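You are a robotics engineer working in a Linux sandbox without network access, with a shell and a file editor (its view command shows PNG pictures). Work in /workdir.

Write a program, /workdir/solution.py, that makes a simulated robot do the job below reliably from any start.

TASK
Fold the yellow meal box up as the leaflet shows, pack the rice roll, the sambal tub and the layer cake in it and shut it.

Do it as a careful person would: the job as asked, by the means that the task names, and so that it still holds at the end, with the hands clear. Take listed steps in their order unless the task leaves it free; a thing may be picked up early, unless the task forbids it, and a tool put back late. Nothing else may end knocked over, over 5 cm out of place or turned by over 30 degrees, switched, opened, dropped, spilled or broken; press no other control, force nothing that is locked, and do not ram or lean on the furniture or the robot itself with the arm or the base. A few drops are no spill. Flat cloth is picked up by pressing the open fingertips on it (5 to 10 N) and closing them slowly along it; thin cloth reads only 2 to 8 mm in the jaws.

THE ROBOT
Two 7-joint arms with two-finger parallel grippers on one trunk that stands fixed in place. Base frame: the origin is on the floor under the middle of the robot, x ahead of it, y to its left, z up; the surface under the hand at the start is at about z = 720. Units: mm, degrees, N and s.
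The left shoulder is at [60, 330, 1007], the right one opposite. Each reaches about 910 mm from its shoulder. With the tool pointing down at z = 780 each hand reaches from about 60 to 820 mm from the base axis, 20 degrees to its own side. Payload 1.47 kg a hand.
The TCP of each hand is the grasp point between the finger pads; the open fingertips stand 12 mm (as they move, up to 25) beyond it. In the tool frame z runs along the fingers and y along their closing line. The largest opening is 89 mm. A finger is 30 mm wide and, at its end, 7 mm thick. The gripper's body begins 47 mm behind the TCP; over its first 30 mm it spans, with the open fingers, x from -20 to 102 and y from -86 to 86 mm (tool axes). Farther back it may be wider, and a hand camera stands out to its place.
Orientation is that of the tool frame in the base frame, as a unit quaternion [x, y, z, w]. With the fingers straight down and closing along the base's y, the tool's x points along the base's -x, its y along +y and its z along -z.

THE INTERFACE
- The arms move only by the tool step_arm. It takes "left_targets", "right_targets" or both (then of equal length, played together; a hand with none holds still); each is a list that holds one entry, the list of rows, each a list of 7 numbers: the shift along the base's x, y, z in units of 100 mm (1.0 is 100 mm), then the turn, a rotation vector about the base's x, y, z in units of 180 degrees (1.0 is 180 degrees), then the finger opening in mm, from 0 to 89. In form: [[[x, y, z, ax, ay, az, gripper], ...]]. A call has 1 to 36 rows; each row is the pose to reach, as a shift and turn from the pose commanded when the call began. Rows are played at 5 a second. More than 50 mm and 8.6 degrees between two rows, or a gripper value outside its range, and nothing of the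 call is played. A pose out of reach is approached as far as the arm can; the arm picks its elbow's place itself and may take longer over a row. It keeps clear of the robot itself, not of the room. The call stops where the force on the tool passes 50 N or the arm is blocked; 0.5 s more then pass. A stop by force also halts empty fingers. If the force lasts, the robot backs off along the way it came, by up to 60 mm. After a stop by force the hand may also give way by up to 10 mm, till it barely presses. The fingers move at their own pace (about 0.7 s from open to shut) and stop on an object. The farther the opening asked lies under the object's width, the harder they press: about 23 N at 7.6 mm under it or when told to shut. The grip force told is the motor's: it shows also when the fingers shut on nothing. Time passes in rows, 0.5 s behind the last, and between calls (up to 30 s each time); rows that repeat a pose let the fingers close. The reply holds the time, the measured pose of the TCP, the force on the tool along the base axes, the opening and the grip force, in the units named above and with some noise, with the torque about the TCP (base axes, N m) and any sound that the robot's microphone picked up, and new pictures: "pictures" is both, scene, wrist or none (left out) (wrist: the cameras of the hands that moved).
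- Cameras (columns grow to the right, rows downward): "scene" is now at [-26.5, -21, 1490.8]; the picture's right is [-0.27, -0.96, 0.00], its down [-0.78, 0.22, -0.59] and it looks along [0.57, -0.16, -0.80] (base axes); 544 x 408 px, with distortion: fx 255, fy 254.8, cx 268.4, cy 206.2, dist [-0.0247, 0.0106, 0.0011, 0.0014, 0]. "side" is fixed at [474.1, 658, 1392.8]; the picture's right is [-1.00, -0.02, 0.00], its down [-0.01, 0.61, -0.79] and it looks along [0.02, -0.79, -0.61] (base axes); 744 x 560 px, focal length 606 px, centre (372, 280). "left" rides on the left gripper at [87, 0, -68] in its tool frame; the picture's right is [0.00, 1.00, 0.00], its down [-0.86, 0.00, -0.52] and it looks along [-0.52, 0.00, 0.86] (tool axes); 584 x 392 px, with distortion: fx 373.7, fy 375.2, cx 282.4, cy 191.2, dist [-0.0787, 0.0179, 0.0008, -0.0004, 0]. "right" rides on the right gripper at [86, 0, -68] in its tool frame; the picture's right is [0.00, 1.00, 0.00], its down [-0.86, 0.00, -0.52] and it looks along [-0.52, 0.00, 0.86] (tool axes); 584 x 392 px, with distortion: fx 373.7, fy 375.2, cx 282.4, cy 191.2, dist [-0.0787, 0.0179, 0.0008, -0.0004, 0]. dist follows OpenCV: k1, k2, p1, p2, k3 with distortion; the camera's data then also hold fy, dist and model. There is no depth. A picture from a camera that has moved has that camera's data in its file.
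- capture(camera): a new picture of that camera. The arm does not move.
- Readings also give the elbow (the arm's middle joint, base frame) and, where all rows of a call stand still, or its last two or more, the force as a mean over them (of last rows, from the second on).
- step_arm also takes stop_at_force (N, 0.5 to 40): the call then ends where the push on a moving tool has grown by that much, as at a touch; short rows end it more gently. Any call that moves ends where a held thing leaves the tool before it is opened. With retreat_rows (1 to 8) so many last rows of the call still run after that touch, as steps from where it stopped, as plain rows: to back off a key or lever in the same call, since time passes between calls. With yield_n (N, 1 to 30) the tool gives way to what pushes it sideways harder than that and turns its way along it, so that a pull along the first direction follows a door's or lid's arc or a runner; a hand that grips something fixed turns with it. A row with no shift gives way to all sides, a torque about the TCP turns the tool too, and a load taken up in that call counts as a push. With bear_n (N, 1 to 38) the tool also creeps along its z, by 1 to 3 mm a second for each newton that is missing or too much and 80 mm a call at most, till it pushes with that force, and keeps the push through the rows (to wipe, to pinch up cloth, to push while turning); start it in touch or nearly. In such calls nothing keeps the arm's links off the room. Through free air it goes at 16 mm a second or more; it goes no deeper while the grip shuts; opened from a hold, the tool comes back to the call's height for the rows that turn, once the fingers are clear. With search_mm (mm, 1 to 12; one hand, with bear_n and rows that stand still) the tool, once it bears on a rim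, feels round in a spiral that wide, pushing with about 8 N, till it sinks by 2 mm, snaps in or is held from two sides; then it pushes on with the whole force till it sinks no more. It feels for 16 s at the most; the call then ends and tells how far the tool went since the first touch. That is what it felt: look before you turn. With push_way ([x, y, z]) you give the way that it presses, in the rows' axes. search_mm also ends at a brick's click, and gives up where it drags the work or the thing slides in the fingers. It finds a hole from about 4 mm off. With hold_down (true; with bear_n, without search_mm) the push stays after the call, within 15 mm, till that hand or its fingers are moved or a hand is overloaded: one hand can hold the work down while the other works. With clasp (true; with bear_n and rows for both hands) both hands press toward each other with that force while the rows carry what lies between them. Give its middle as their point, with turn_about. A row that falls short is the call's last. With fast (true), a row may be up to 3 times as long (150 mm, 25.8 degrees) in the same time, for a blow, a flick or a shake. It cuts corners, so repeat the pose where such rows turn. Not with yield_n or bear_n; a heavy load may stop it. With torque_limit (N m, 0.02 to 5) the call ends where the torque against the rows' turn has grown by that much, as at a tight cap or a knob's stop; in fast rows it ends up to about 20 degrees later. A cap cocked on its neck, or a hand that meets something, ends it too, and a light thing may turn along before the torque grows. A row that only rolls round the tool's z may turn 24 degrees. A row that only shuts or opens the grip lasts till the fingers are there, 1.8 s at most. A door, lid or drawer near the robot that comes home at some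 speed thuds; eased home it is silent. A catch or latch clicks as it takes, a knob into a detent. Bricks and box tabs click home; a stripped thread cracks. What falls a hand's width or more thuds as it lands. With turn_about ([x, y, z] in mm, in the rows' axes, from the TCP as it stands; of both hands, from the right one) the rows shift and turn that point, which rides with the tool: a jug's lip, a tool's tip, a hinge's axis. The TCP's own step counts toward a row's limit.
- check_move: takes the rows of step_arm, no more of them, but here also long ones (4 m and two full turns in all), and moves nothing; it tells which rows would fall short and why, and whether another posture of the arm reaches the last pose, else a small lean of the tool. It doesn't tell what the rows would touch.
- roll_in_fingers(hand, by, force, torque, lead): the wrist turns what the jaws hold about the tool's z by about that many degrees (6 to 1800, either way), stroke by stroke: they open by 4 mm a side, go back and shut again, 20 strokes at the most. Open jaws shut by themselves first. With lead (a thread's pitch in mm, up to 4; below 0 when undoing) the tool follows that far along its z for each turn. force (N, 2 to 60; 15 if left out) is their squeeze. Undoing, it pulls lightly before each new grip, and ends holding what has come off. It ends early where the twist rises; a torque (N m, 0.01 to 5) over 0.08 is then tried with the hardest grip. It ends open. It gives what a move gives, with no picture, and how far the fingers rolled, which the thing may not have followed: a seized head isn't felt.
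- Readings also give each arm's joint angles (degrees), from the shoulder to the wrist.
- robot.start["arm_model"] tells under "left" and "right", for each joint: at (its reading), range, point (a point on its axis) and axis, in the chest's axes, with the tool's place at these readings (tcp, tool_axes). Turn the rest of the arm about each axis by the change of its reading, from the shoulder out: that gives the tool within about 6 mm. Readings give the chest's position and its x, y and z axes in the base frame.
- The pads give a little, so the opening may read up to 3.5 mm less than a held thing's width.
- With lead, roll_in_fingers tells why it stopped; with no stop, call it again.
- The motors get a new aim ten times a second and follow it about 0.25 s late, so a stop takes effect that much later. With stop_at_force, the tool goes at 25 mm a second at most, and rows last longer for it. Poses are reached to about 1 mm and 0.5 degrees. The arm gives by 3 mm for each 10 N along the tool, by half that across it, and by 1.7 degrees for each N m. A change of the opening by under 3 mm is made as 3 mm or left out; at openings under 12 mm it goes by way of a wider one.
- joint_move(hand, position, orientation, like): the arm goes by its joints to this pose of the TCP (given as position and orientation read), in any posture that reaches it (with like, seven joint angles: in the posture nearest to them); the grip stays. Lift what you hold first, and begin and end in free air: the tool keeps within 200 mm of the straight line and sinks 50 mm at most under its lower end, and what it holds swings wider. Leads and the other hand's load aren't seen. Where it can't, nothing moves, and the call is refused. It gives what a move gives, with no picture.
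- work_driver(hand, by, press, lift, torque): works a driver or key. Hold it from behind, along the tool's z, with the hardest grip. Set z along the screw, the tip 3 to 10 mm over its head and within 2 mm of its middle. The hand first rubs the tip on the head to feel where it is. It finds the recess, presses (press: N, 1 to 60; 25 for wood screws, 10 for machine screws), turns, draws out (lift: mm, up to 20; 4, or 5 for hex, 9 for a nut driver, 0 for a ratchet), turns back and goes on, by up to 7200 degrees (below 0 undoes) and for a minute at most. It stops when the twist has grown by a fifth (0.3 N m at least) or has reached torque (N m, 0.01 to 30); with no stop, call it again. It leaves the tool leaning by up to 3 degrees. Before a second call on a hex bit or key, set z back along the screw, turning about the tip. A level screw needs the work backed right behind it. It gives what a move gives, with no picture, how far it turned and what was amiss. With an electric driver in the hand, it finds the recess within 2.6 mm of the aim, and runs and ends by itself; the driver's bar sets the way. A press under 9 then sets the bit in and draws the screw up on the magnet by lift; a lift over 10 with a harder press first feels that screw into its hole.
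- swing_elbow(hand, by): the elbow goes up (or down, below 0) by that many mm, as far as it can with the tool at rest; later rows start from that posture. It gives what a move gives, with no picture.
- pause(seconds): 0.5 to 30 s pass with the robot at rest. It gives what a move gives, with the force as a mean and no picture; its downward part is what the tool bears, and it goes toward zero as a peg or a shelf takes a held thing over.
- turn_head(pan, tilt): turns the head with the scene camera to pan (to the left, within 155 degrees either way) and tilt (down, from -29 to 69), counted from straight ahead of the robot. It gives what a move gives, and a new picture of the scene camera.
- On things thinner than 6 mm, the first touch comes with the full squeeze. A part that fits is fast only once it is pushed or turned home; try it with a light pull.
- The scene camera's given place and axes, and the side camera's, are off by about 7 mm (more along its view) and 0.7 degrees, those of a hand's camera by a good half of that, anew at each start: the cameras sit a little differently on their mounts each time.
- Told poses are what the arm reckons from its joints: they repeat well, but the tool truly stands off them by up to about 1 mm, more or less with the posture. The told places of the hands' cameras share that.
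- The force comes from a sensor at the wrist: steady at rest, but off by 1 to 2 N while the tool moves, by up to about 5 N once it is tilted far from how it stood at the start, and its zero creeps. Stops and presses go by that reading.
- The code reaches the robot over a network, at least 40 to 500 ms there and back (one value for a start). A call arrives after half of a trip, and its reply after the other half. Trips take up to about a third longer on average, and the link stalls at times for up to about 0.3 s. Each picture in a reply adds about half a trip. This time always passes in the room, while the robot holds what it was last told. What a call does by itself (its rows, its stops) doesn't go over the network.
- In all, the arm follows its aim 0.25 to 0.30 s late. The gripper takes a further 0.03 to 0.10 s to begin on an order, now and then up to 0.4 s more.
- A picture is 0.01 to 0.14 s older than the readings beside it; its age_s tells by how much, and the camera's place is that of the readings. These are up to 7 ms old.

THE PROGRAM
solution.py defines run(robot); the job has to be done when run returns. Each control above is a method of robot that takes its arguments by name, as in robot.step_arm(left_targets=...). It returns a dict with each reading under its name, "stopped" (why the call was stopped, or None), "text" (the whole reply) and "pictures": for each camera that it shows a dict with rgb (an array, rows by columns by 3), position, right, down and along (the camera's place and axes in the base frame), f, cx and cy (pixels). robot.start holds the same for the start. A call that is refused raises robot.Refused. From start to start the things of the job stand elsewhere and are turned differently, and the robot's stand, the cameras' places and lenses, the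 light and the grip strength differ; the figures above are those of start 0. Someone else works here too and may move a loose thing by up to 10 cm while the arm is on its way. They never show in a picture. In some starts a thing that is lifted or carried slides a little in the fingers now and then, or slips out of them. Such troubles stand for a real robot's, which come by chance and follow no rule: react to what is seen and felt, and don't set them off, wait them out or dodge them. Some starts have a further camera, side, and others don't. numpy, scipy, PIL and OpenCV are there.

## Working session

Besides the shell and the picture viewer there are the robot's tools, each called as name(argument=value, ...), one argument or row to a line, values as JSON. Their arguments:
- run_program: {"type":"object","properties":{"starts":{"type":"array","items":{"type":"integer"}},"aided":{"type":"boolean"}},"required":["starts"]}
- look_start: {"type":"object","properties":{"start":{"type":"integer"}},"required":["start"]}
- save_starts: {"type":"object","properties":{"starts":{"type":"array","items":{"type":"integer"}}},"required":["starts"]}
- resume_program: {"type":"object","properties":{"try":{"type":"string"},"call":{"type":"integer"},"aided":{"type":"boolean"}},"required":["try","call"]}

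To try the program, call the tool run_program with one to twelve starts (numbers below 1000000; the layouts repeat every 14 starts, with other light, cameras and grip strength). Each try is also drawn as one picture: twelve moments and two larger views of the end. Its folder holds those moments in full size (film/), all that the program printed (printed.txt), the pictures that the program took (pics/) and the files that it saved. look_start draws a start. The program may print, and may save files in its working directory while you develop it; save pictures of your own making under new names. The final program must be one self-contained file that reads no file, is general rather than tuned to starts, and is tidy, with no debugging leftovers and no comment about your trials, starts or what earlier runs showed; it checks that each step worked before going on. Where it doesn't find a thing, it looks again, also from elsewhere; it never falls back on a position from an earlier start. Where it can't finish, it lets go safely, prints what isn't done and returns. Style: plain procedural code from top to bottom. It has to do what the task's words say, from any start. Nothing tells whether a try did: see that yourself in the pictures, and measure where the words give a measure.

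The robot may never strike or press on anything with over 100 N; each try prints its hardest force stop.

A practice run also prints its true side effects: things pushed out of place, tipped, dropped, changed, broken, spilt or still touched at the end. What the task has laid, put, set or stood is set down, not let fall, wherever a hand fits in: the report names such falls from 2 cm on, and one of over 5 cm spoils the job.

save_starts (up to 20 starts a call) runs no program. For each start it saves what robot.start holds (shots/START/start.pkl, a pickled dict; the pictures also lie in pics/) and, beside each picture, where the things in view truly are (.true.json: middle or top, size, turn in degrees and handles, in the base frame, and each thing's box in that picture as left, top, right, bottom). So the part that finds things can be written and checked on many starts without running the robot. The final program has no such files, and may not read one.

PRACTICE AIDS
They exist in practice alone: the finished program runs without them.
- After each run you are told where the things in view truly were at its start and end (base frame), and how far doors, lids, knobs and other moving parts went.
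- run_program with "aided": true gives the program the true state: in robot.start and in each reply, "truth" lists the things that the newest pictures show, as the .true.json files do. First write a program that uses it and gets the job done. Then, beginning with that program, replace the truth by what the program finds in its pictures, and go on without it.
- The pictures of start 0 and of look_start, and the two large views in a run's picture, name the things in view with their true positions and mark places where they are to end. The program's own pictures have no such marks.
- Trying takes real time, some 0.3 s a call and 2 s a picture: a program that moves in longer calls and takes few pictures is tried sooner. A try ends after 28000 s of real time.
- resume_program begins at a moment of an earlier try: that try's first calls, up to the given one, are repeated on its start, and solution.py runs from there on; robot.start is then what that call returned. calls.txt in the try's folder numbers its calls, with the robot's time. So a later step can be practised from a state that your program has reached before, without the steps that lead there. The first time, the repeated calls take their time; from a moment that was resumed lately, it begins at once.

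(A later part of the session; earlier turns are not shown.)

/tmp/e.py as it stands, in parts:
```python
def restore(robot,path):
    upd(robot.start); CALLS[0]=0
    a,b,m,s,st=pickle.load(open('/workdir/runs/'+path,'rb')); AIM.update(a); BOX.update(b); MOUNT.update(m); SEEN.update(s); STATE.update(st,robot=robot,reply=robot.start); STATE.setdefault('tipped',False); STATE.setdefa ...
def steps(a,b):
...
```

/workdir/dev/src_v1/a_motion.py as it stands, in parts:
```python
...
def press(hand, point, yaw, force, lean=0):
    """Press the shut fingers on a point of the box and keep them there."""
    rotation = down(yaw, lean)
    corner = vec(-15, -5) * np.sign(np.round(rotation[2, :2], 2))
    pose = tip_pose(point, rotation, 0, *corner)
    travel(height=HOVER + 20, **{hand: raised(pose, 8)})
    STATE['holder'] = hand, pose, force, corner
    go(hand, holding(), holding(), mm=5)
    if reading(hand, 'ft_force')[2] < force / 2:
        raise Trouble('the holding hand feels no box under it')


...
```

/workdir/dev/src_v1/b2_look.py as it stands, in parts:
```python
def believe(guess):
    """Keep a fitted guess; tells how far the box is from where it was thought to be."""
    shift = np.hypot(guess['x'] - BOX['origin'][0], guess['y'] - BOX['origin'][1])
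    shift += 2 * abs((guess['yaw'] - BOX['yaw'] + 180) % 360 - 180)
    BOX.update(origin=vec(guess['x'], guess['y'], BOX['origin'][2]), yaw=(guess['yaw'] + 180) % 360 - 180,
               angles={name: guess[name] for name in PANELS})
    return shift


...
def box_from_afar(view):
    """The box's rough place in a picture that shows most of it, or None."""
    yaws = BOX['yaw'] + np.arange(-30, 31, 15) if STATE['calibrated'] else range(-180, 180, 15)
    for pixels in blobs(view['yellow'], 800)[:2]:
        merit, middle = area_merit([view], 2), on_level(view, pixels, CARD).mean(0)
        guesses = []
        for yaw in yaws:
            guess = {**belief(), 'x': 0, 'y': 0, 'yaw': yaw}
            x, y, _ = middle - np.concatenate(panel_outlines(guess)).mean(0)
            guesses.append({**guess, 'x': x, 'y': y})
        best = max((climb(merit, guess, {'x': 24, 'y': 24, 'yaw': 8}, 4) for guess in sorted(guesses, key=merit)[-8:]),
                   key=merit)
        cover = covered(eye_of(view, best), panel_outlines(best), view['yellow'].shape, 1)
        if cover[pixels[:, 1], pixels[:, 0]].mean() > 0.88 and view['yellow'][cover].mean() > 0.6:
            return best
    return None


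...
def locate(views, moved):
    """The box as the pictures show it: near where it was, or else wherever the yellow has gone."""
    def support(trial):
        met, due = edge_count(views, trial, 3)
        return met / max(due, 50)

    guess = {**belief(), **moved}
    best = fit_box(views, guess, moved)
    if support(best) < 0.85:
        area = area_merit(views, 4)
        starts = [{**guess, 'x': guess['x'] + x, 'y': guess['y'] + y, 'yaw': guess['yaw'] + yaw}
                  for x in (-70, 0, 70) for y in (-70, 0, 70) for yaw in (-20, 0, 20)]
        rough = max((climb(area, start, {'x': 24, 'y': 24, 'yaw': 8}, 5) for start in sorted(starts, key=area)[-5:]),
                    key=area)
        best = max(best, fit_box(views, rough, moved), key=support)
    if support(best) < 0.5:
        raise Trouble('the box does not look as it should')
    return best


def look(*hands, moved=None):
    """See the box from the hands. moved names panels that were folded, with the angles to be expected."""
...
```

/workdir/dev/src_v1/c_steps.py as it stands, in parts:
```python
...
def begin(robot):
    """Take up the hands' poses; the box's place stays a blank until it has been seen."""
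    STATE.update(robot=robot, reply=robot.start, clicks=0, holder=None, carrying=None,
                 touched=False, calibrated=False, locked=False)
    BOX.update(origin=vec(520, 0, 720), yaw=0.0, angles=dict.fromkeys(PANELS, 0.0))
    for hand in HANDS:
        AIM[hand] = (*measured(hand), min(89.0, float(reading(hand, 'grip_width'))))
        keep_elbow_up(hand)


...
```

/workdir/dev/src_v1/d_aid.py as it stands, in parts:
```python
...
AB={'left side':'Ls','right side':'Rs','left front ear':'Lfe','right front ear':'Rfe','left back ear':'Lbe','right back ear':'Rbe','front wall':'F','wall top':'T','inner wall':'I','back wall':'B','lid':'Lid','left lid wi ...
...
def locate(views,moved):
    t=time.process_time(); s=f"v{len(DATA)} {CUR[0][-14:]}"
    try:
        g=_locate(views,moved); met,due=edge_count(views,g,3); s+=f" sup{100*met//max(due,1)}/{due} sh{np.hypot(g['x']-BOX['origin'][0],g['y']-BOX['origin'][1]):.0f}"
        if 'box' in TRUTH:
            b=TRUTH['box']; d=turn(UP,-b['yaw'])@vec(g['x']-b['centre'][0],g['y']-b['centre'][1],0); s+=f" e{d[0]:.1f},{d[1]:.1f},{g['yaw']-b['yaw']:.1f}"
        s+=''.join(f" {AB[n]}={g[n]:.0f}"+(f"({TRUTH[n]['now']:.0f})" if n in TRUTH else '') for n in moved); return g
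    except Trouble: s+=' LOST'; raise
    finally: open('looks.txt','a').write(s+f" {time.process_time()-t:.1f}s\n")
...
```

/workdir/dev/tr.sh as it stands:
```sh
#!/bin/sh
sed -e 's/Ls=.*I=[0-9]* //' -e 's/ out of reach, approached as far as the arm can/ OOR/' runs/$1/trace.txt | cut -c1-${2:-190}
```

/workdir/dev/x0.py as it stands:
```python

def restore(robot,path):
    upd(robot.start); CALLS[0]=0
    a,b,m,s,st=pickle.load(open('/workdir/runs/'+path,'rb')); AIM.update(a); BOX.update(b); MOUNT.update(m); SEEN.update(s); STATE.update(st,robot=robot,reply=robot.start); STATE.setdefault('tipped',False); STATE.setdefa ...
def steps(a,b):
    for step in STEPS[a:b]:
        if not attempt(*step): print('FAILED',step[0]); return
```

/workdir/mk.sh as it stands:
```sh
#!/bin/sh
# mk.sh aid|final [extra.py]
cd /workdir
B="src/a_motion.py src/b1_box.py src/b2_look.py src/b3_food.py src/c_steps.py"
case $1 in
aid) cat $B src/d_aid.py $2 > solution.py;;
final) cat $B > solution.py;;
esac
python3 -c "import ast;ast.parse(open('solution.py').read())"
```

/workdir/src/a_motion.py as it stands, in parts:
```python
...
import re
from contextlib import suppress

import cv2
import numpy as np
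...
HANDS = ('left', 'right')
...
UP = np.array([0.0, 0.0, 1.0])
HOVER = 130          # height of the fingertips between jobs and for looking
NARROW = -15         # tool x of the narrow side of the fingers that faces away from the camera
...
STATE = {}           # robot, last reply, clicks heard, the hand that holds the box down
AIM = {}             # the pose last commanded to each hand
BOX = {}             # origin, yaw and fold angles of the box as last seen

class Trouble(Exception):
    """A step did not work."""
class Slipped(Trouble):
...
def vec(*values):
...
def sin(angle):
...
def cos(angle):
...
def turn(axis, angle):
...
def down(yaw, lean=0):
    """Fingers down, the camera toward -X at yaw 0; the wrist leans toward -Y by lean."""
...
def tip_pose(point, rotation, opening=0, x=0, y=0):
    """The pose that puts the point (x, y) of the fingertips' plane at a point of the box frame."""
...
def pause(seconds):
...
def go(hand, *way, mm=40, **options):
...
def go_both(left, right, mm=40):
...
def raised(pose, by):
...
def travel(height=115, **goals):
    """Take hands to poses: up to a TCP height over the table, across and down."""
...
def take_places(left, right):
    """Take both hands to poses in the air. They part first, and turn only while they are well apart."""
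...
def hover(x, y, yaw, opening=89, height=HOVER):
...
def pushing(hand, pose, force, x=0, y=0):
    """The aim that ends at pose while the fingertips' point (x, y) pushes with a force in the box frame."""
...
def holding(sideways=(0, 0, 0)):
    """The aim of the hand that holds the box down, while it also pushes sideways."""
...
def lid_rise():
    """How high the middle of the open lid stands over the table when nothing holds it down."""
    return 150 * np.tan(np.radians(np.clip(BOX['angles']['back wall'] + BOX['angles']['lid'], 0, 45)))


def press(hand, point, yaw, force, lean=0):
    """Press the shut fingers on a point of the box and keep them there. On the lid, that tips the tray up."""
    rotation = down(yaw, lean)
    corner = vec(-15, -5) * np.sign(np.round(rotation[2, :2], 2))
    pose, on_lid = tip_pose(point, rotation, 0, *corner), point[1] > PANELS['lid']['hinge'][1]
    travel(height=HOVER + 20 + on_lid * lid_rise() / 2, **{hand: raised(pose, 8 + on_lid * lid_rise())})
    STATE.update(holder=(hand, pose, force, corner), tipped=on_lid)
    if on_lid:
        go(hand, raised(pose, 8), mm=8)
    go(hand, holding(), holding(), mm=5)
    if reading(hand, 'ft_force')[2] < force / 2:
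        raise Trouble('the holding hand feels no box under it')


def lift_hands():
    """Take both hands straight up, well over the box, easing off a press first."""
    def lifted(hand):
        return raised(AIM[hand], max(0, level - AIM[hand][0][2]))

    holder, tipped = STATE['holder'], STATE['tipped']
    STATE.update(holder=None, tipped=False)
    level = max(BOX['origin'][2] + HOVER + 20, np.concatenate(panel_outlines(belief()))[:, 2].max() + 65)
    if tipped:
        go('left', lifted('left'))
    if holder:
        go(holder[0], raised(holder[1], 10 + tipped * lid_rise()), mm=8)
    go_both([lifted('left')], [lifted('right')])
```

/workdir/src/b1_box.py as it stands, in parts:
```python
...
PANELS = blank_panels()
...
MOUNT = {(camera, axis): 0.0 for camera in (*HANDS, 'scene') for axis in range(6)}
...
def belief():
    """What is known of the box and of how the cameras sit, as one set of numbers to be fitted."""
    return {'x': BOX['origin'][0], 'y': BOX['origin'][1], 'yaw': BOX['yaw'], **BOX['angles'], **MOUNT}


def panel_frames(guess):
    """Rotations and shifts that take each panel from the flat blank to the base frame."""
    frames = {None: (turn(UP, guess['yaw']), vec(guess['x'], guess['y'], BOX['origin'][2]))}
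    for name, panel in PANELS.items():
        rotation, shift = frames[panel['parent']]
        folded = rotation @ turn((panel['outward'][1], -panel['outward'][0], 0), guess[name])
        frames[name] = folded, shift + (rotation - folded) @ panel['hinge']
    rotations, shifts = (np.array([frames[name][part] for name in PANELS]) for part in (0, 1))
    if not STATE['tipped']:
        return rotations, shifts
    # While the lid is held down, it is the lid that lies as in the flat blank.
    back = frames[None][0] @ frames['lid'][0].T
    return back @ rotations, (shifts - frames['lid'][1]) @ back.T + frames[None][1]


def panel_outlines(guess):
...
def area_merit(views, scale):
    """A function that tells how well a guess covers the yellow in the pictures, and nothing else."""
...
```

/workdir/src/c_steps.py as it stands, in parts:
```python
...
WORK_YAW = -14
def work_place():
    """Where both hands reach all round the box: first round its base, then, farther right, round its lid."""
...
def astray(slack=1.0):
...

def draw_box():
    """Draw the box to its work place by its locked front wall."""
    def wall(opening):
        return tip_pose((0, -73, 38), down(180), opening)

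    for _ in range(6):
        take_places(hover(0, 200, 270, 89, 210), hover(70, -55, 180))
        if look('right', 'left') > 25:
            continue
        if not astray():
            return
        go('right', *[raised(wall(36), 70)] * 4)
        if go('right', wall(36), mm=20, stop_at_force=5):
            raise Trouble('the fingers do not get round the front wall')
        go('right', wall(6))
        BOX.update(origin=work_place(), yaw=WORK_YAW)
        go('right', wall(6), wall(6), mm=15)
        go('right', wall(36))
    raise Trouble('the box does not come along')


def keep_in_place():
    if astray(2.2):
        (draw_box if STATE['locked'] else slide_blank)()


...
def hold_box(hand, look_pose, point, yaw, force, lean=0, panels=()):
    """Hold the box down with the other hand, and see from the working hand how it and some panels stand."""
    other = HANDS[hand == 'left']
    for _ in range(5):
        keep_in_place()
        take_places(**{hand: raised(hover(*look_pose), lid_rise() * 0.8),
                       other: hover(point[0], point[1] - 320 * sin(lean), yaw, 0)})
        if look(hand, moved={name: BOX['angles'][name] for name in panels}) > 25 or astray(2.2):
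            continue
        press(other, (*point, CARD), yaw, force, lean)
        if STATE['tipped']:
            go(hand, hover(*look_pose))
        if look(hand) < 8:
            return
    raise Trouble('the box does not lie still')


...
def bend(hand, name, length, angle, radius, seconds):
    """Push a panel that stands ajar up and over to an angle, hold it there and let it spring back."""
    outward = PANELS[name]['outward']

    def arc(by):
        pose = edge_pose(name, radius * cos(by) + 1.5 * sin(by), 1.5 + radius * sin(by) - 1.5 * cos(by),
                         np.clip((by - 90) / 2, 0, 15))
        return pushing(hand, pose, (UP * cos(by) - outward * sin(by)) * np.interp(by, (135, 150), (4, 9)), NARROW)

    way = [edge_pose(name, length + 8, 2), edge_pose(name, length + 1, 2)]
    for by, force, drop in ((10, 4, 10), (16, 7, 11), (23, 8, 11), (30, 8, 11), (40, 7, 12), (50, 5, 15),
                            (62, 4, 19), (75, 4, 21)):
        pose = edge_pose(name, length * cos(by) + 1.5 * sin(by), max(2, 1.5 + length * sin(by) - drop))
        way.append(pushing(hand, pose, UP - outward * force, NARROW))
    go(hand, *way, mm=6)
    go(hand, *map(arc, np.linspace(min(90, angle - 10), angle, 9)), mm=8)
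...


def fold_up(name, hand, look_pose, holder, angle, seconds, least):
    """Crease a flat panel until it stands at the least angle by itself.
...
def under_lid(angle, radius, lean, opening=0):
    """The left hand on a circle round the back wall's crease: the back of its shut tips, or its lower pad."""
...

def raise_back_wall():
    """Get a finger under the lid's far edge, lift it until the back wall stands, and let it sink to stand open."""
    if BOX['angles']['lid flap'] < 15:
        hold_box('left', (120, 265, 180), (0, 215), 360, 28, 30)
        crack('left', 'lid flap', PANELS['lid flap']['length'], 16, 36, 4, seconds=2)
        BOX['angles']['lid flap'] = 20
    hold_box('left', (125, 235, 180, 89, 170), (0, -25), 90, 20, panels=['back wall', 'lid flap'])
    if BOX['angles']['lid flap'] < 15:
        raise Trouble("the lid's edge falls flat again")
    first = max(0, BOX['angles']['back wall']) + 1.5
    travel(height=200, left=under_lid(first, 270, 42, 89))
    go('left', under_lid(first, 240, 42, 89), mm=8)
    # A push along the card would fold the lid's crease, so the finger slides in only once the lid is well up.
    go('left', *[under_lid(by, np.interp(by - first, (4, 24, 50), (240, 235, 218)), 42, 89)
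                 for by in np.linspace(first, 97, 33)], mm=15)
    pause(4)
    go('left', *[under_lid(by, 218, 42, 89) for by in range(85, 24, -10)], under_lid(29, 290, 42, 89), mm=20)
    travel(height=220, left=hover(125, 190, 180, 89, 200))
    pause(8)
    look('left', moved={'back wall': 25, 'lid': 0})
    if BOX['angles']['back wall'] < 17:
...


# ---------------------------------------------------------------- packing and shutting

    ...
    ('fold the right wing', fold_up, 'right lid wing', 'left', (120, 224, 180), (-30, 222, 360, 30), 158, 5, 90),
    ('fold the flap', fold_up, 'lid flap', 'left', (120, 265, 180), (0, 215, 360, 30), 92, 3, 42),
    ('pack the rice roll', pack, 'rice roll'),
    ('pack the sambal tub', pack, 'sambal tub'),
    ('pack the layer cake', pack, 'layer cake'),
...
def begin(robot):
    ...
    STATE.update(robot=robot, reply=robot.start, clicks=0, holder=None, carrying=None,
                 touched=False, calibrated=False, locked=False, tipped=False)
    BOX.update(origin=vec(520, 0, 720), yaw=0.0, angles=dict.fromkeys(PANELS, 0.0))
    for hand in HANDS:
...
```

```bash
cd /workdir; dev/tr.sh 089_start54 200 | tail -32; cat runs/089_start54/looks.txt; ls runs/089_start54; python3 dev/mv.py 089_start54 5,6,7 3 0.8
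```

```text
7 458s keep_elbow_up<travel l[121,264,129]F[1,0,0]g88/0 r[0,219,12]F[0,1,0]g0/17 box=[-1, 1, 2],-0.1,0 right hand OOR: row 1 
8 459s press<hold_box l[121,264,129]F[1,0,0]g88/0 r[0,219,12]F[0,1,0]g0/17 box=[-1, 1, 2],-0.1,0  
9 462s press<hold_box l[120,264,129]F[0,1,0]g88/0 r[-1,218,4]F[-3,-5,31]g0/17 box=[-1, 1, 2],-0.1,0  
10 462s hold_box l[120,265,129]F[0,0,0]g88/0 r[-1,218,4]F[-3,-5,31]g0/17 box=[-1, 1, 2],-0.1,0  
12 466s travel<crack l[0,351,8]F[0,0,0]g0/15 r[-1,218,4]F[-3,-5,31]g0/17 box=[-1, 1, 2],-0.1,0  
13 468s keep_elbow_up<travel l[0,350,8]F[0,1,0]g0/16 r[-1,218,4]F[-3,-5,31]g0/17 box=[-1, 1, 2],-0.1,0 left hand OOR: row 1 
14 469s crack l[-1,343,-3]F[0,1,-1]g0/15 r[-1,218,4]F[-3,-5,31]g0/16 box=[-1, 1, 2],-0.1,0  
15 471s crack l[-1,343,-2]F[0,19,0]g0/16 r[-1,218,4]F[-2,-11,31]g0/16 box=[-1, 1, 2],-0.1,0  
16 475s crack l[-1,335,26]F[-2,17,7]g0/15 r[-1,218,4]F[-2,-11,31]g0/16 Fl=34 box=[-1, 1, 2],-0.1,0  
17 476s crack l[1,352,2]F[0,0,0]g0/16 r[-1,218,4]F[-4,-5,31]g0/17 Fl=14 box=[-1, 1, 2],-0.1,0  
18 478s lift_hands<take_places l[1,352,124]F[0,0,0]g0/15 r[-1,218,4]F[-4,-6,32]g0/17 Fl=14 box=[-1, 1, 2],-0.1,0  
19 480s lift_hands<take_places l[1,352,124]F[0,0,0]g0/15 r[-1,219,13]F[0,1,-1]g0/17 Fl=14 box=[-1, 1, 2],-0.1,0  
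20 482s lift_hands<take_places l[1,352,125]F[0,0,0]g0/15 r[0,220,127]F[0,1,0]g0/17 Fl=14 box=[-1, 1, 2],-0.1,0  
21 484s take_places<hold_box l[1,352,125]F[0,0,0]g0/15 r[74,-84,127]F[0,1,0]g0/17 Fl=14 box=[-1, 1, 2],-0.1,0  
22 491s travel<take_places l[120,254,169]F[0,1,0]g89/0 r[5,-114,128]F[0,0,0]g0/17 Fl=14 box=[-1, 1, 2],-0.1,0  
23 492s take_places<hold_box l[126,236,169]F[0,1,0]g89/0 r[0,-95,128]F[0,0,0]g0/17 Fl=14 box=[-1, 1, 2],-0.1,0  
25 495s travel<press l[126,236,169]F[0,1,0]g89/0 r[0,21,11]F[0,0,0]g0/16 Fl=14 box=[-1, 1, 2],-0.1,0  
26 496s keep_elbow_up<travel l[126,236,169]F[0,0,0]g89/0 r[0,19,11]F[0,0,0]g0/17 Fl=14 box=[-1, 1, 2],-0.1,0 right hand OOR: row 1 
27 498s press<hold_box l[126,236,169]F[0,1,0]g89/0 r[-1,18,3]F[-4,-4,24]g0/16 Fl=14 box=[-1, 1, 1],-0.1,0  
29 501s travel l[1,328,25]F[0,1,0]g50/0 r[-1,18,3]F[-4,-4,25]g0/17 Fl=14 box=[-1, 1, 1],-0.0,0  
30 502s  l[0,298,24]F[0,2,-1]g50/1 r[-1,18,3]F[-4,-4,25]g0/17 Lid=1 Fl=17 box=[-1, 1, 1],-0.0,0  
31 503s  l[0,297,30]F[0,1,-1]g50/0 r[-1,18,3]F[-4,-3,24]g0/17 B=1 Lid=1 Fl=17 box=[-1, 1, 1],-0.0,0  
33 504s  l[0,297,39]F[0,1,-1]g50/0 r[-1,18,3]F[-3,-3,24]g0/17 B=2 Lid=2 Fl=17 box=[-1, 1, 1],-0.0,0  
34 505s  l[0,296,51]F[0,1,-1]g50/0 r[-1,18,3]F[-3,-3,24]g0/17 B=4 Lid=4 Fl=17 box=[-1, 1, 1],-0.0,0  
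36 506s  l[0,293,63]F[0,1,0]g50/0 r[-1,18,3]F[-4,-3,24]g0/17 B=6 Lid=5 Fl=17 box=[0, 1, 1],-0.0,0  
37 508s  l[0,289,75]F[0,1,-1]g50/1 r[-1,18,3]F[-3,-3,24]g0/17 B=7 Lid=7 Fl=17 box=[0, 1, 1],-0.0,0  
39 509s  l[0,283,91]F[0,1,0]g50/1 r[-1,18,3]F[-3,-3,24]g0/16 B=10 Lid=9 Fl=18 box=[0, 1, 1],-0.0,0  
40 510s  l[0,277,106]F[0,1,-1]g50/0 r[-1,18,3]F[-3,-3,24]g0/17 B=12 Lid=11 Fl=19 box=[0, 1, 1],-0.0,0  
41 511s  l[0,267,124]F[0,1,-1]g50/0 r[-1,18,3]F[-3,-3,23]g0/17 B=15 Lid=13 Fl=19 box=[0, 1, 1],-0.0,0  
42 513s  l[1,251,143]F[-1,1,-1]g50/0 r[-1,18,3]F[-3,-3,24]g0/16 B=20 Lid=14 Fl=19 box=[0, 1, 1],-0.0,0  
43 514s  l[1,231,162]F[0,1,-1]g50/1 r[-1,18,3]F[-3,-3,23]g0/17 B=28 Lid=14 Fl=19 box=[0, 1, 1],-0.0,0  
44 516s  l[1,199,185]F[0,1,0]g50/0 r[-1,18,3]F[-3,-3,23]g0/16 B=38 Lid=14 Fl=19 box=[0, 1, 1],-0.0,0  
v1  sup93/159 sh0 e1.1,-0.6,0.1 0.1s
v2  sup86/153 sh0 e1.4,-0.8,0.1 0.1s
v3  sup99/208 sh1 e0.9,-0.8,0.1 B=-0(-0) Fl=15(14) 0.9s
v4  sup99/208 sh0 e0.9,-0.7,0.0 0.1s
calls.txt
film
film.png
looks.txt
pics
printed.txt
q.txt
solution.py
state29.pkl
trace.txt
v001.pkl
v002.pkl
v003.pkl
v004.pkl
v005.pkl
v006.pkl
v007.pkl
```

View /workdir/pics/m.png

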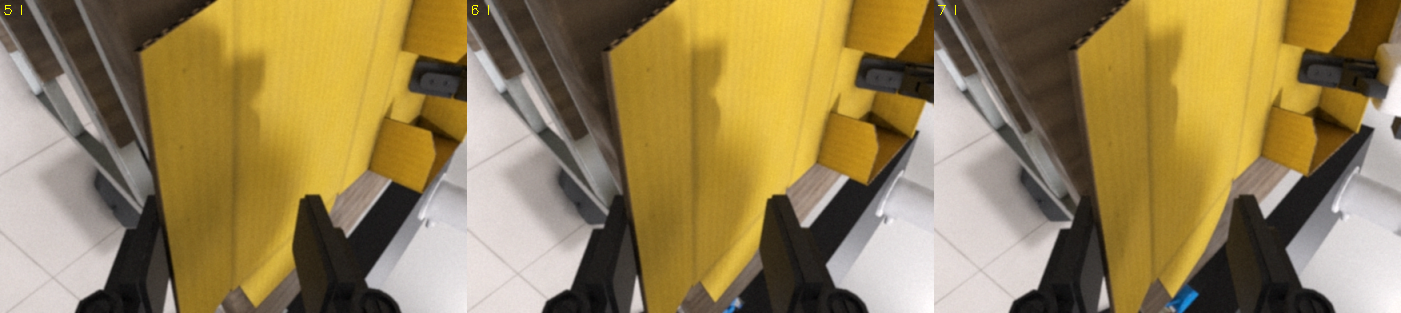

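```bash
cd /workdir; python3 - <<'EOF'
C='src/c_steps.py'; s=open(C).read()
i=s.index('def raise_back_wall('); j=s.index('# ---------------------------------------------------------------- packing')
s=s[:i]+'''def raise_back_wall():
    """Get a finger under the lid's far edge, lift it until the back wall stands, and let it sink to stand open."""
    if BOX['angles']['lid flap'] < 17:
        fold_up('lid flap', 'left', (120, 265, 180), (0, 215, 360, 30), 35, 2, 17)
    hold_box('left', (125, 235, 180, 89, 170), (0, 15), 180, 20, 20, ['back wall', 'lid flap'])
    first, ajar = max(0, BOX['angles']['back wall']) + 1.1, BOX['angles']['lid flap']
    # The finger keeps to one circle, since any push along the card would fold the lid's crease instead.
    radius = max(211, 204 + 50 * cos(ajar) - 45 * sin(ajar))
    travel(height=200, left=under_lid(first, 270, 42, 45))
    go('left', *[under_lid(by, radius, 42, 45) for by in np.linspace(first, 98, 34)], mm=13)
    pause(4)
    go('left', *[under_lid(by, radius, 42, 45) for by in range(85, 24, -10)], under_lid(29, 290, 42, 45), mm=20)
    travel(height=220, left=hover(125, 190, 180, 89, 200))
    pause(8)
    look('left', moved={'back wall': 25, 'lid': 0})
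    if BOX['angles']['back wall'] < 17:
        raise Trouble('the back wall falls flat again')


'''+s[j:]
old='''        way.append(pushing(hand, pose, UP - outward * force, NARROW))
'''
assert old in s
s=s.replace(old,'''        if by < angle + 10:
            way.append(pushing(hand, pose, UP - outward * force, NARROW))
''')
open(C,'w').write(s)
EOF
cat > /tmp/m.py <<'EOF'
def run(robot):
    restore(robot,'065_start54/state242.pkl')
    steps(8,12)
    lift_hands(); look('left',moved={'back wall':25,'lid':0})
EOF
cat dev/x0.py /tmp/m.py > /tmp/e.py; ./mk.sh aid /tmp/e.py
```

```text
(no output)
```

resume_program(
  try="065_start54",
  call=242,
  aided=true,
)

```text
start 54: the program crashed; ended at 638 s after 93 calls; force stops 0; side effects: none; picture: runs/090_start54/film.png
truly, at the start (base frame, mm): yellow meal box middle [522.0, -188.0, 721.0], turned 8.0 degrees; rice roll middle [475.0, -584.0, 738.0], turned 100.0 degrees; yellow meal box inside top [522.0, -186.0, 723.0], turned 8.0 degrees; sambal tub middle [549.0, -570.0, 738.0], turned 100.0 degrees; layer cake middle [623.0, -557.0, 738.0], turned 100.0 degrees; yellow meal box left lid wing middle [385.0, 4.0, 721.0], turned to 0.0 degrees (shut 90.0, open 0.0); yellow meal box left back ear middle [388.0, -103.0, 721.0], turned to 0.0 degrees (shut 90.0, open 0.0); yellow meal box lid middle [494.0, 16.0, 721.0], turned to 0.0 degrees (shut 90.0, open 0.0); yellow meal box back wall middle [507.0, -83.0, 721.0], turned to -0.0 degrees (shut 90.0, open 0.0); serving tray middle [549.0, -570.0, 725.0], turned 100.0 degrees; yellow meal box left side middle [402.0, -205.0, 721.0], turned to -0.0 degrees (shut 90.0, open 0.0); yellow meal box lid flap middle [480.0, 111.0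, 721.0], turned to 0.0 degrees (shut 90.0, open 0.0); yellow meal box inner wall middle [545.0, -357.0, 721.0], turned to 0.0 degrees (shut 90.0, open 0.0); yellow meal box left front ear middle [417.0, -306.0, 721.0], turned to -0.0 degrees (shut 90.0, open 0.0); yellow meal box right lid wing middle [601.0, 34.0, 721.0], turned to 0.0 degrees (shut 90.0, open 0.0); yellow meal box wall top middle [541.0, -325.0, 721.0], turned to -0.0 degrees (shut 90.0, open 0.0)
truly, at the end (base frame, mm): yellow meal box middle [508.0, 50.0, 763.0], turned -21.0 degrees; rice roll middle [475.0, -584.0, 738.0], turned 100.0 degrees; yellow meal box inside top [509.0, 52.0, 764.0], turned -21.0 degrees; sambal tub middle [549.0, -570.0, 738.0], turned 100.0 degrees; layer cake middle [623.0, -557.0, 738.0], turned 100.0 degrees; yellow meal box right front ear middle [550.0, -15.0, 827.0], turned to 89.6 degrees (shut 90.0, open 0.0); yellow meal box right side middle [599.0, 33.0, 788.0], turned to 91.2 degrees (shut 90.0, open 0.0); yellow meal box wall top middle [498.0, 21.0, 852.0], turned to 89.4 degrees (shut 90.0, open 0.0); yellow meal box front wall middle [491.0, 4.0, 830.0], turned to 89.5 degrees (shut 90.0, open 0.0); yellow meal box inner wall middle [493.0, 10.0, 826.0], turned to 89.8 degrees (shut 90.0, open 0.0); yellow meal box left lid wing middle [498.0, 264.0, 744.0], turned to 95.6 degrees (shut 90.0, open 0.0); yellow meal box left back ear middle [477.0, 142.0, 747.0], turned to 91.4 degrees (shut 90.0, open 0.0); yellow meal box left side middle [429.0, 96.0, 788.0], turned to 91.2 degrees (shut 90.0, open 0.0); yellow meal box lid middle [576.0, 231.0, 722.0], turned to -0.4 degrees (shut 90.0, open 0.0); yellow meal box right back ear middle [593.0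, 100.0, 747.0], turned to 90.9 degrees (shut 90.0, open 0.0); yellow meal box back wall middle [541.0, 137.0, 722.0], turned to 33.3 degrees (shut 90.0, open 0.0)
truly, parts that move: yellow meal box left lid wing turns from 90 (shut) to 0 (open) degrees: 0 at the start, 0 to 162.7 on the way, 95.6 at the end; yellow meal box left back ear turns from 90 (shut) to 0 (open) degrees: 0 at the start, 0 to 92 on the way, 91.4 at the end; yellow meal box lid turns from 90 (shut) to 0 (open) degrees: 0 at the start, -1 to 10.7 on the way, -0.4 at the end; yellow meal box back wall turns from 90 (shut) to 0 (open) degrees: -0 at the start, -0 to 86.6 on the way, 33.3 at the end; yellow meal box left side turns from 90 (shut) to 0 (open) degrees: -0 at the start, -0 to 91.3 on the way, 91.2 at the end; yellow meal box lid flap turns from 90 (shut) to 0 (open) degrees: 0 at the start, 0 to 44.2 on the way, 21.5 at the end; yellow meal box inner wall turns from 90 (shut) to 0 (open) degrees: 0 at the start, 0 to 89.8 on the way, 89.8 at the end; yellow meal box left front ear turns from 90 (shut) to 0 (open) degrees: -0 at the start, -0 to 89.6 on the way, 89.6 at the end
Trying to fold the right wing: the box does not look as it should
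Trying to fold the right wing: the box does not look as it should
Trying to fold the right wing: the box does not look as it should
FAILED fold the right wing
Traceback (most recent call last):
  File "solution.py", line 1355, in run
    lift_hands(); look('left',moved={'back wall':25,'lid':0})
                  ~~~~^^^^^^^^^^^^^^^^^^^^^^^^^^^^^^^^^^^^^^^
  File "solution.py", line 649, in look
    return believe(locate([take(hand) for hand in hands], moved or {}))
                   ~~~~~~^^^^^^^^^^^^^^^^^^^^^^^^^^^^^^^^^^^^^^^^^^^^^
  File "solution.py", line 1336, in locate
    g=_locate(views,moved); met,due=edge_count(views,g,3); s+=f" sup{100*met//max(due,1)}/{due} sh{np.hypot(g['x']-BOX['origin'][0],g['y']-BOX['origin'][1]):.0f}"
  File "solution.py", line 643, in locate
    raise Trouble('the box does not look as it should')
<run_path>.Trouble: the box does not look as it should
```

```bash
cd /workdir; dev/tr.sh 090_start54 200 | grep -v -e keep_elbow -e 'take_places<' -e '<take_places' | tail -n +8; cat runs/090_start54/looks.txt
```

```text
15 471s crack<fold_up l[0,343,-2]F[0,18,0]g0/14 r[-2,218,4]F[-2,-12,31]g0/16 box=[-1, 1, 2],-0.1,0  
16 473s crack<fold_up l[-1,335,25]F[-1,16,6]g0/15 r[-2,218,4]F[-2,-11,30]g0/17 Fl=33 box=[-1, 1, 2],-0.1,0  
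17 474s crack<fold_up l[0,352,3]F[0,0,0]g0/16 r[-2,218,4]F[-4,-5,31]g0/16 Fl=13 box=[-1, 1, 2],-0.1,0  
18 477s bend<fold_up l[0,332,23]F[-1,8,2]g0/15 r[-2,218,4]F[-4,-6,31]g0/17 Fl=41 box=[-1, 1, 2],-0.1,0  
19 480s bend<fold_up l[0,330,25]F[-2,7,2]g0/15 r[-2,218,4]F[-3,-6,31]g0/16 Fl=44 box=[-1, 1, 2],-0.1,0  
20 482s pause<bend l[0,330,25]F[-2,6,2]g0/15 r[-2,218,4]F[-3,-6,31]g0/17 Fl=44 box=[-1, 1, 2],-0.1,0  
21 484s bend<fold_up l[1,348,70]F[0,0,0]g0/17 r[-1,218,4]F[-3,-6,31]g0/16 Fl=21 box=[-1, 1, 2],-0.1,0  
22 487s travel<fold_up l[120,265,129]F[0,0,0]g89/0 r[-1,218,4]F[-3,-5,31]g0/17 Fl=21 box=[-1, 1, 2],-0.1,0  
31 505s travel<press l[126,235,169]F[0,0,0]g89/0 r[1,20,10]F[0,1,0]g0/17 Fl=21 box=[-1, 1, 2],-0.1,0  
33 508s press<hold_box l[125,235,169]F[0,0,0]g89/0 r[-1,18,3]F[-4,-4,24]g0/17 Fl=21 box=[-1, 1, 1],-0.1,0  
35 511s travel<raise_back_wall l[1,329,22]F[0,0,0]g45/0 r[-1,18,3]F[-4,-4,24]g0/17 Fl=21 box=[-1, 1, 1],-0.1,0  
36 520s raise_back_wall<attempt l[1,28,248]F[0,1,0]g45/0 r[-1,18,3]F[-3,-3,24]g0/16 B=86 Lid=11 Fl=27 box=[-1, 1, 1],-0.1,0  
37 524s pause<raise_back_wall l[1,28,248]F[0,1,0]g45/0 r[-1,18,3]F[-3,-3,23]g0/17 B=87 Lid=10 Fl=27 box=[-1, 1, 1],-0.1,0  
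38 530s raise_back_wall<attempt l[1,314,157]F[0,0,-1]g45/0 r[-1,19,3]F[-3,-3,23]g0/17 B=33 Lid=-1 Fl=22 box=[-1, 1, 1],-0.1,0  
39 532s travel<raise_back_wall l[127,190,199]F[0,0,0]g88/0 r[-1,19,3]F[-3,-2,23]g0/16 B=33 Lid=-1 Fl=22 box=[-1, 1, 1],-0.1,0  
40 541s pause<raise_back_wall l[126,190,199]F[0,0,0]g88/0 r[-1,18,3]F[-3,-2,23]g0/17 B=33 Lid=-1 Fl=22 box=[-1, 1, 1],-0.1,0  
== fold the left wing
50 562s travel<press l[-120,225,203]F[0,0,0]g88/0 r[35,226,102]F[0,1,0]g0/17 B=33 Lid=-1 Fl=22 box=[-2, 2, 1],-0.2,0  
52 567s press<hold_box l[-121,225,203]F[0,0,0]g88/0 r[35,226,11]F[0,1,0]g0/17 B=33 Lid=-1 Fl=22 box=[-2, 14, 42],-0.2,32  
53 569s press<hold_box l[-121,225,203]F[0,0,0]g88/0 r[34,224,3]F[-4,-2,31]g0/16 B=33 Fl=22 box=[-2, 14, 43],-0.2,33  
54 570s hold_box<fold_up l[-120,224,129]F[0,0,0]g88/0 r[34,224,3]F[-4,-2,31]g0/17 B=33 Fl=22 box=[-2, 14, 43],-0.2,33  
56 574s travel<crack l[-158,225,7]F[0,1,0]g0/15 r[35,223,3]F[-4,-2,31]g0/16 B=33 Fl=22 box=[-2, 13, 43],-0.2,33  
57 576s crack<fold_up l[-154,225,0]F[-5,0,9]g0/15 r[35,223,3]F[-4,-1,30]g0/17 B=33 Fl=22 box=[-2, 13, 43],-0.2,33  
58 578s crack<fold_up l[-152,225,0]F[-17,0,5]g0/15 r[35,223,3]F[3,-2,30]g0/16 B=33 Fl=22 box=[-2, 13, 43],-0.2,33  
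59 579s crack<fold_up l[-146,225,24]F[-17,-1,4]g0/15 r[35,223,3]F[4,-2,30]g0/16 B=33 Lw=29 Fl=22 box=[-2, 13, 43],-0.2,33  
60 581s crack<fold_up l[-160,225,2]F[0,0,0]g0/16 r[35,223,3]F[-4,-2,31]g0/17 B=33 Lw=10 Fl=22 box=[-2, 13, 43],-0.2,33  
61 584s bend<fold_up l[-114,225,29]F[-3,0,1]g0/15 r[35,223,3]F[-4,-2,31]g0/16 B=33 Lw=77 Fl=22 box=[-2, 13, 43],-0.2,33  
62 588s bend<fold_up l[-64,225,11]F[0,0,2]g0/15 r[35,223,3]F[-4,-2,31]g0/17 B=33 Lw=163 Fl=22 box=[-2, 13, 43],-0.2,33  
63 593s pause<bend l[-65,225,11]F[0,0,2]g0/15 r[35,223,3]F[-4,-2,31]g0/16 B=33 Lw=163 Fl=22 box=[-2, 13, 43],-0.2,33  
64 596s bend<fold_up l[-127,225,69]F[-1,0,-1]g0/16 r[35,223,3]F[-4,-2,31]g0/16 B=33 Lw=96 Fl=22 box=[-2, 13, 43],-0.2,33  
65 598s travel<fold_up l[-120,224,130]F[0,1,-1]g89/0 r[35,223,3]F[-4,-2,31]g0/16 B=33 Lw=96 Fl=22 box=[-2, 13, 43],-0.2,33  
== fold the right wing
75 619s lift_hands<let_go l[120,224,203]F[0,0,0]g89/0 r[-30,61,186]F[0,0,0]g0/17 B=33 Lw=96 Fl=22 box=[-24, 107, 43],-7.0,33  
== fold the right wing
83 630s lift_hands<let_go l[1,200,209]F[0,0,0]g89/0 r[69,-55,198]F[0,0,-1]g89/0 B=33 Lw=96 Fl=22 box=[-34, 39, 43],-29.0,33  
== fold the right wing
91 637s lift_hands<let_go l[1,200,209]F[0,0,0]g89/0 r[69,-56,199]F[0,0,-1]g89/0 B=33 Lw=96 Fl=22 box=[-37, 42, 43],-29.0,33  
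92 638s lift_hands l[1,200,209]F[0,1,0]g89/0 r[69,-56,199]F[0,0,0]g89/0 B=33 Lw=96 Fl=22 box=[-37, 42, 43],-29.0,33  
v1  the back wall sup94/159 sh1 e1.2,-0.5,0.2 Fl=-1(0) 0.4s
v2  the back wall sup86/154 sh1 e0.8,-1.3,0.1 0.1s
v3  the back wall sup85/157 sh0 e0.9,-1.5,0.1 Fl=20(21) 0.4s
v4  the back wall sup96/210 sh0 e0.5,-1.2,0.1 B=-0(-0) Fl=21(21) 0.9s
v5  the back wall sup97/210 sh0 e0.6,-1.3,0.1 0.1s
v6  the back wall sup81/224 sh1 e1.1,-1.6,0.0 B=32(33) Lid=-0(-1) 1.6s
v7  the left wing sup93/182 sh1 e2.4,-1.7,0.2 Lw=-0(0) 0.4s
v8  the left wing sup84/163 sh1 e1.6,-12.9,0.2 0.4s
v9  the left wing sup88/174 sh1 e2.5,-12.9,0.0 Lw=96(96) 0.5s
v10 the right wing LOST 1.2s
v13 the right wing LOST 0.5s
v16 the right wing LOST 0.6s
v17 the right wing LOST 2.0s
```

```bash
cd /workdir; dev/tr.sh 090_start54 200 | sed -n '/== fold the right wing/,$p' | head -12;  python3 dev/mv.py 090_start54 6,7,8,9,10,11 3 0.8
```

```text
== fold the right wing
67 600s lift_hands<take_places l[-121,225,200]F[0,0,0]g89/0 r[33,223,3]F[-4,-2,30]g0/16 B=33 Lw=96 Fl=22 box=[-2, 13, 43],-0.0,33  
68 604s lift_hands<take_places l[-120,225,199]F[0,0,0]g89/0 r[34,225,107]F[0,1,-1]g0/17 B=33 Lw=96 Fl=22 box=[-3, 13, 43],-0.0,33  
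69 605s lift_hands<take_places l[-120,225,199]F[0,0,0]g89/0 r[34,225,190]F[1,1,-1]g0/17 B=33 Lw=96 Fl=22 box=[-3, 13, 43],-0.0,33  
70 608s take_places<hold_box l[-132,269,199]F[0,0,0]g89/0 r[91,-4,190]F[0,0,-1]g0/17 B=33 Lw=96 Fl=22 box=[-3, 13, 43],-0.0,33  
71 614s travel<take_places l[95,326,203]F[0,0,0]g89/0 r[-4,-40,128]F[0,0,0]g0/17 B=33 Lw=96 Fl=22 box=[-3, 13, 43],-0.0,33  
72 615s keep_elbow_up<travel l[95,326,203]F[0,0,0]g89/0 r[-4,-40,128]F[0,0,0]g0/17 B=33 Lw=96 Fl=22 box=[-3, 13, 43],-0.0,33 left hand OOR: row 1 
73 617s take_places<hold_box l[120,224,203]F[0,1,0]g89/0 r[-30,62,128]F[0,0,0]g0/17 B=33 Lw=96 Fl=22 box=[-24, 107, 43],-7.0,33  
75 619s lift_hands<let_go l[120,224,203]F[0,0,0]g89/0 r[-30,61,186]F[0,0,0]g0/17 B=33 Lw=96 Fl=22 box=[-24, 107, 43],-7.0,33  
== fold the right wing
77 620s lift_hands<take_places l[143,94,203]F[0,0,0]g89/0 r[-57,-1,187]F[0,0,0]g0/17 B=33 Lw=96 Fl=22 box=[-34, 39, 43],-29.0,33  
78 622s take_places<draw_box l[161,221,203]F[0,0,-1]g89/0 r[-68,-80,187]F[0,0,0]g0/17 B=33 Lw=96 Fl=22 box=[-34, 39, 43],-29.0,33  
```

View /workdir/pics/m.png

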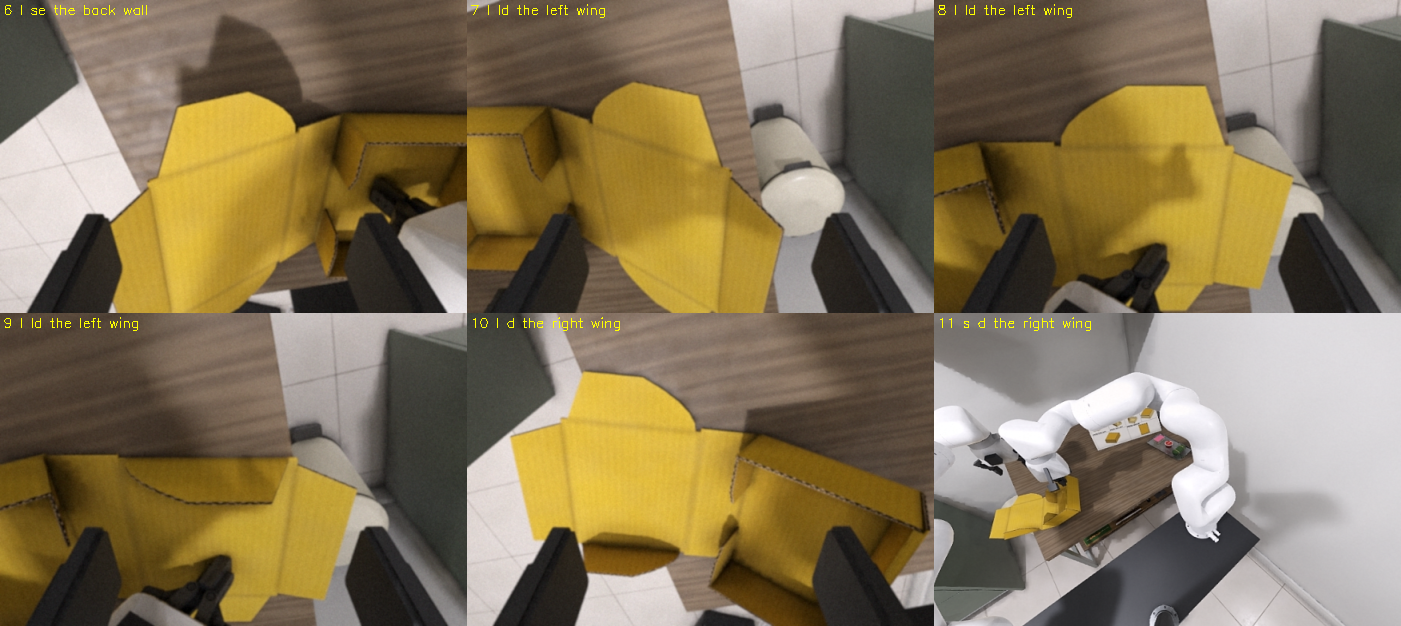

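```bash
cd /workdir
python3 - <<'EOF'
def sub(path, old, new):
    s=open(path).read(); assert s.count(old)==1, (path, old, s.count(old))
    open(path,'w').write(s.replace(old,new))
A='src/a_motion.py'; B='src/b1_box.py'; L='src/b2_look.py'; C='src/c_steps.py'
sub(A,"BOX = {}             # origin, yaw and fold angles of the box as last seen","BOX = {}             # origin, yaw and fold angles of the box as last seen, and whether it is tipped onto its lid")
sub(A,'''    """How high the middle of the open lid stands over the table when nothing holds it down."""
    return 150 * np.tan(np.radians(np.clip(BOX['angles']['back wall'] + BOX['angles']['lid'], 0, 45)))
''','''    """How high the open lid's middle stands over the table; tipped onto its lid, the tray's is about as high."""
    return 150 * np.tan(np.radians(np.clip(BOX['angles']['back wall'] + BOX['angles']['lid'], 0, 45)))
''')
sub(A,'''    pose, on_lid = tip_pose(point, rotation, 0, *corner), point[1] > PANELS['lid']['hinge'][1]
    travel(height=HOVER + 20 + on_lid * lid_rise() / 2, **{hand: raised(pose, 8 + on_lid * lid_rise())})
    STATE.update(holder=(hand, pose, force, corner), tipped=on_lid)
    if on_lid:
        go(hand, raised(pose, 8), mm=8)
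    go(hand, holding(), holding(), mm=5)
''','''    pose = tip_pose(point, rotation, 0, *corner)
    BOX['tipped'] = point[1] > PANELS['lid']['hinge'][1]
    travel(height=HOVER + 20 + lid_rise() / 2, **{hand: raised(pose, 8 + BOX['tipped'] * lid_rise())})
    STATE['holder'] = hand, pose, force, corner
    go(hand, holding(), holding(), mm=5)
''')
sub(A,'''    def lifted(hand):
        return raised(AIM[hand], max(0, level - AIM[hand][0][2]))

    holder, tipped = STATE['holder'], STATE['tipped']
    STATE.update(holder=None, tipped=False)
    level = max(BOX['origin'][2] + HOVER + 20, np.concatenate(panel_outlines(belief()))[:, 2].max() + 65)
    if tipped:
        go('left', lifted('left'))
    if holder:
        go(holder[0], raised(holder[1], 10 + tipped * lid_rise()), mm=8)
    go_both([lifted('left')], [lifted('right')])
''','''    level = max(BOX['origin'][2] + HOVER + 20, np.concatenate(panel_outlines(belief()))[:, 2].max() + 65)
    if STATE['holder']:
        hand, pose = STATE['holder'][:2]
        STATE['holder'] = None
        go(hand, raised(pose, 10 + BOX['tipped'] * lid_rise()), mm=8)
    go_both(*([raised(AIM[hand], max(0, level - AIM[hand][0][2]))] for hand in HANDS))
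''')
sub(B,"""    return {'x': BOX['origin'][0], 'y': BOX['origin'][1], 'yaw': BOX['yaw'], **BOX['angles'], **MOUNT}
""","""    return {'x': BOX['origin'][0], 'y': BOX['origin'][1], 'yaw': BOX['yaw'], 'tipped': BOX['tipped'],
            **BOX['angles'], **MOUNT}
""")
sub(B,"""    if not STATE['tipped']:
        return rotations, shifts
    # While the lid is held down, it is the lid that lies as in the flat blank.
""","""    if not guess['tipped']:
        return rotations, shifts
    # With the tray tipped up, it is the lid that lies as in the flat blank.
""")
sub(L,"""               angles={name: guess[name] for name in PANELS})""","""               tipped=guess['tipped'], angles={name: guess[name] for name in PANELS})""")
sub(L,"""        for yaw in yaws:
            guess = {**belief(), 'x': 0, 'y': 0, 'yaw': yaw}
""","""        for yaw, tipped in product(yaws, {False, BOX['tipped']}):
            guess = {**belief(), 'x': 0, 'y': 0, 'yaw': yaw, 'tipped': tipped}
""")
sub(A,"from contextlib import suppress\n","from contextlib import suppress\nfrom itertools import product\n")
sub(L,'''    """The box as the pictures show it: near where it was, or else wherever the yellow has gone."""''','''    """The box as the pictures show it: near where it was, or else wherever the yellow has gone or rocked to."""''')
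sub(L,"""    if support(best) < 0.85:
        area = area_merit(views, 4)
        starts = [{**guess, 'x': guess['x'] + x, 'y': guess['y'] + y, 'yaw': guess['yaw'] + yaw}
""","""    for tipped in {False, guess['tipped']} if support(best) < 0.85 else ():
        area = area_merit(views, 4)
        starts = [{**guess, 'x': guess['x'] + x, 'y': guess['y'] + y, 'yaw': guess['yaw'] + yaw, 'tipped': tipped}
""")
s=open(C).read()
i=s.index('def draw_box('); j=s.index('def keep_in_place(')
s=s[:i]+'''def draw_box():
    """Take the box by its locked front wall, set it on its base and draw it to its work place."""
    def wall(opening, tilt=0, height=38):
        crease, rock = PANELS['back wall']['hinge'], turn((1, 0, 0), -tilt)
        return tip_pose(crease + rock @ (vec(0, -73, height) - crease), rock @ down(180), opening)

    for _ in range(6):
        rise = BOX['tipped'] * lid_rise()
        take_places(hover(0, 200 + rise, 270, 89, 210), hover(70, -55, 180, 89, HOVER + rise * 0.8))
        if look('right', 'left') > 25:
            continue
        if not astray() and not BOX['tipped']:
            return
        tilt = BOX['tipped'] * BOX['angles']['back wall']
        go('right', *[wall(36, tilt, 108)] * 4)
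        if go('right', wall(36, tilt), mm=20, stop_at_force=5):
            raise Trouble('the fingers do not get round the front wall')
        go('right', *[wall(6, by) for by in np.arange(tilt, -1, -3)])
        BOX.update(origin=work_place(), yaw=WORK_YAW)
        go('right', wall(6), wall(6), mm=15)
        go('right', wall(36))
    raise Trouble('the box does not come along')


'''+s[j:]
open(C,'w').write(s)
sub(C,"""        take_places(**{hand: raised(hover(*look_pose), lid_rise() * 0.8),
                       other: hover(point[0], point[1] - 320 * sin(lean), yaw, 0)})
""","""        places = {hand: hover(*look_pose), other: hover(point[0], point[1] - 320 * sin(lean), yaw, 0)}
        take_places(**{key: raised(pose, lid_rise() * 0.8) for key, pose in places.items()})
""")
sub(C,"""        if STATE['tipped']:
            go(hand, hover(*look_pose))
""","""        go(hand, places[hand])
""")
sub(C,"""92, 3, 42),
""","""92, 3, 42),
    ('set the box on its base', draw_box),
""")
sub(C,"locked=False, tipped=False)","locked=False)")
sub(C,"yaw=0.0, angles=dict","yaw=0.0, tipped=False, angles=dict")
sub('dev/x0.py',"STATE.setdefault('tipped',False);","BOX.setdefault('tipped',False);")
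sub('src/d_aid.py',"""        s+=''.join(f" {AB[n]}""","""        s+=' T'*bool(g['tipped'])+''.join(f" {AB[n]}""")
EOF
cat > /tmp/m.py <<'EOF'
def run(robot):
    restore(robot,'065_start54/state242.pkl')
    steps(8,20)
EOF
cat dev/x0.py /tmp/m.py > /tmp/e.py; ./mk.sh aid /tmp/e.py
```

```text
(no output)
```

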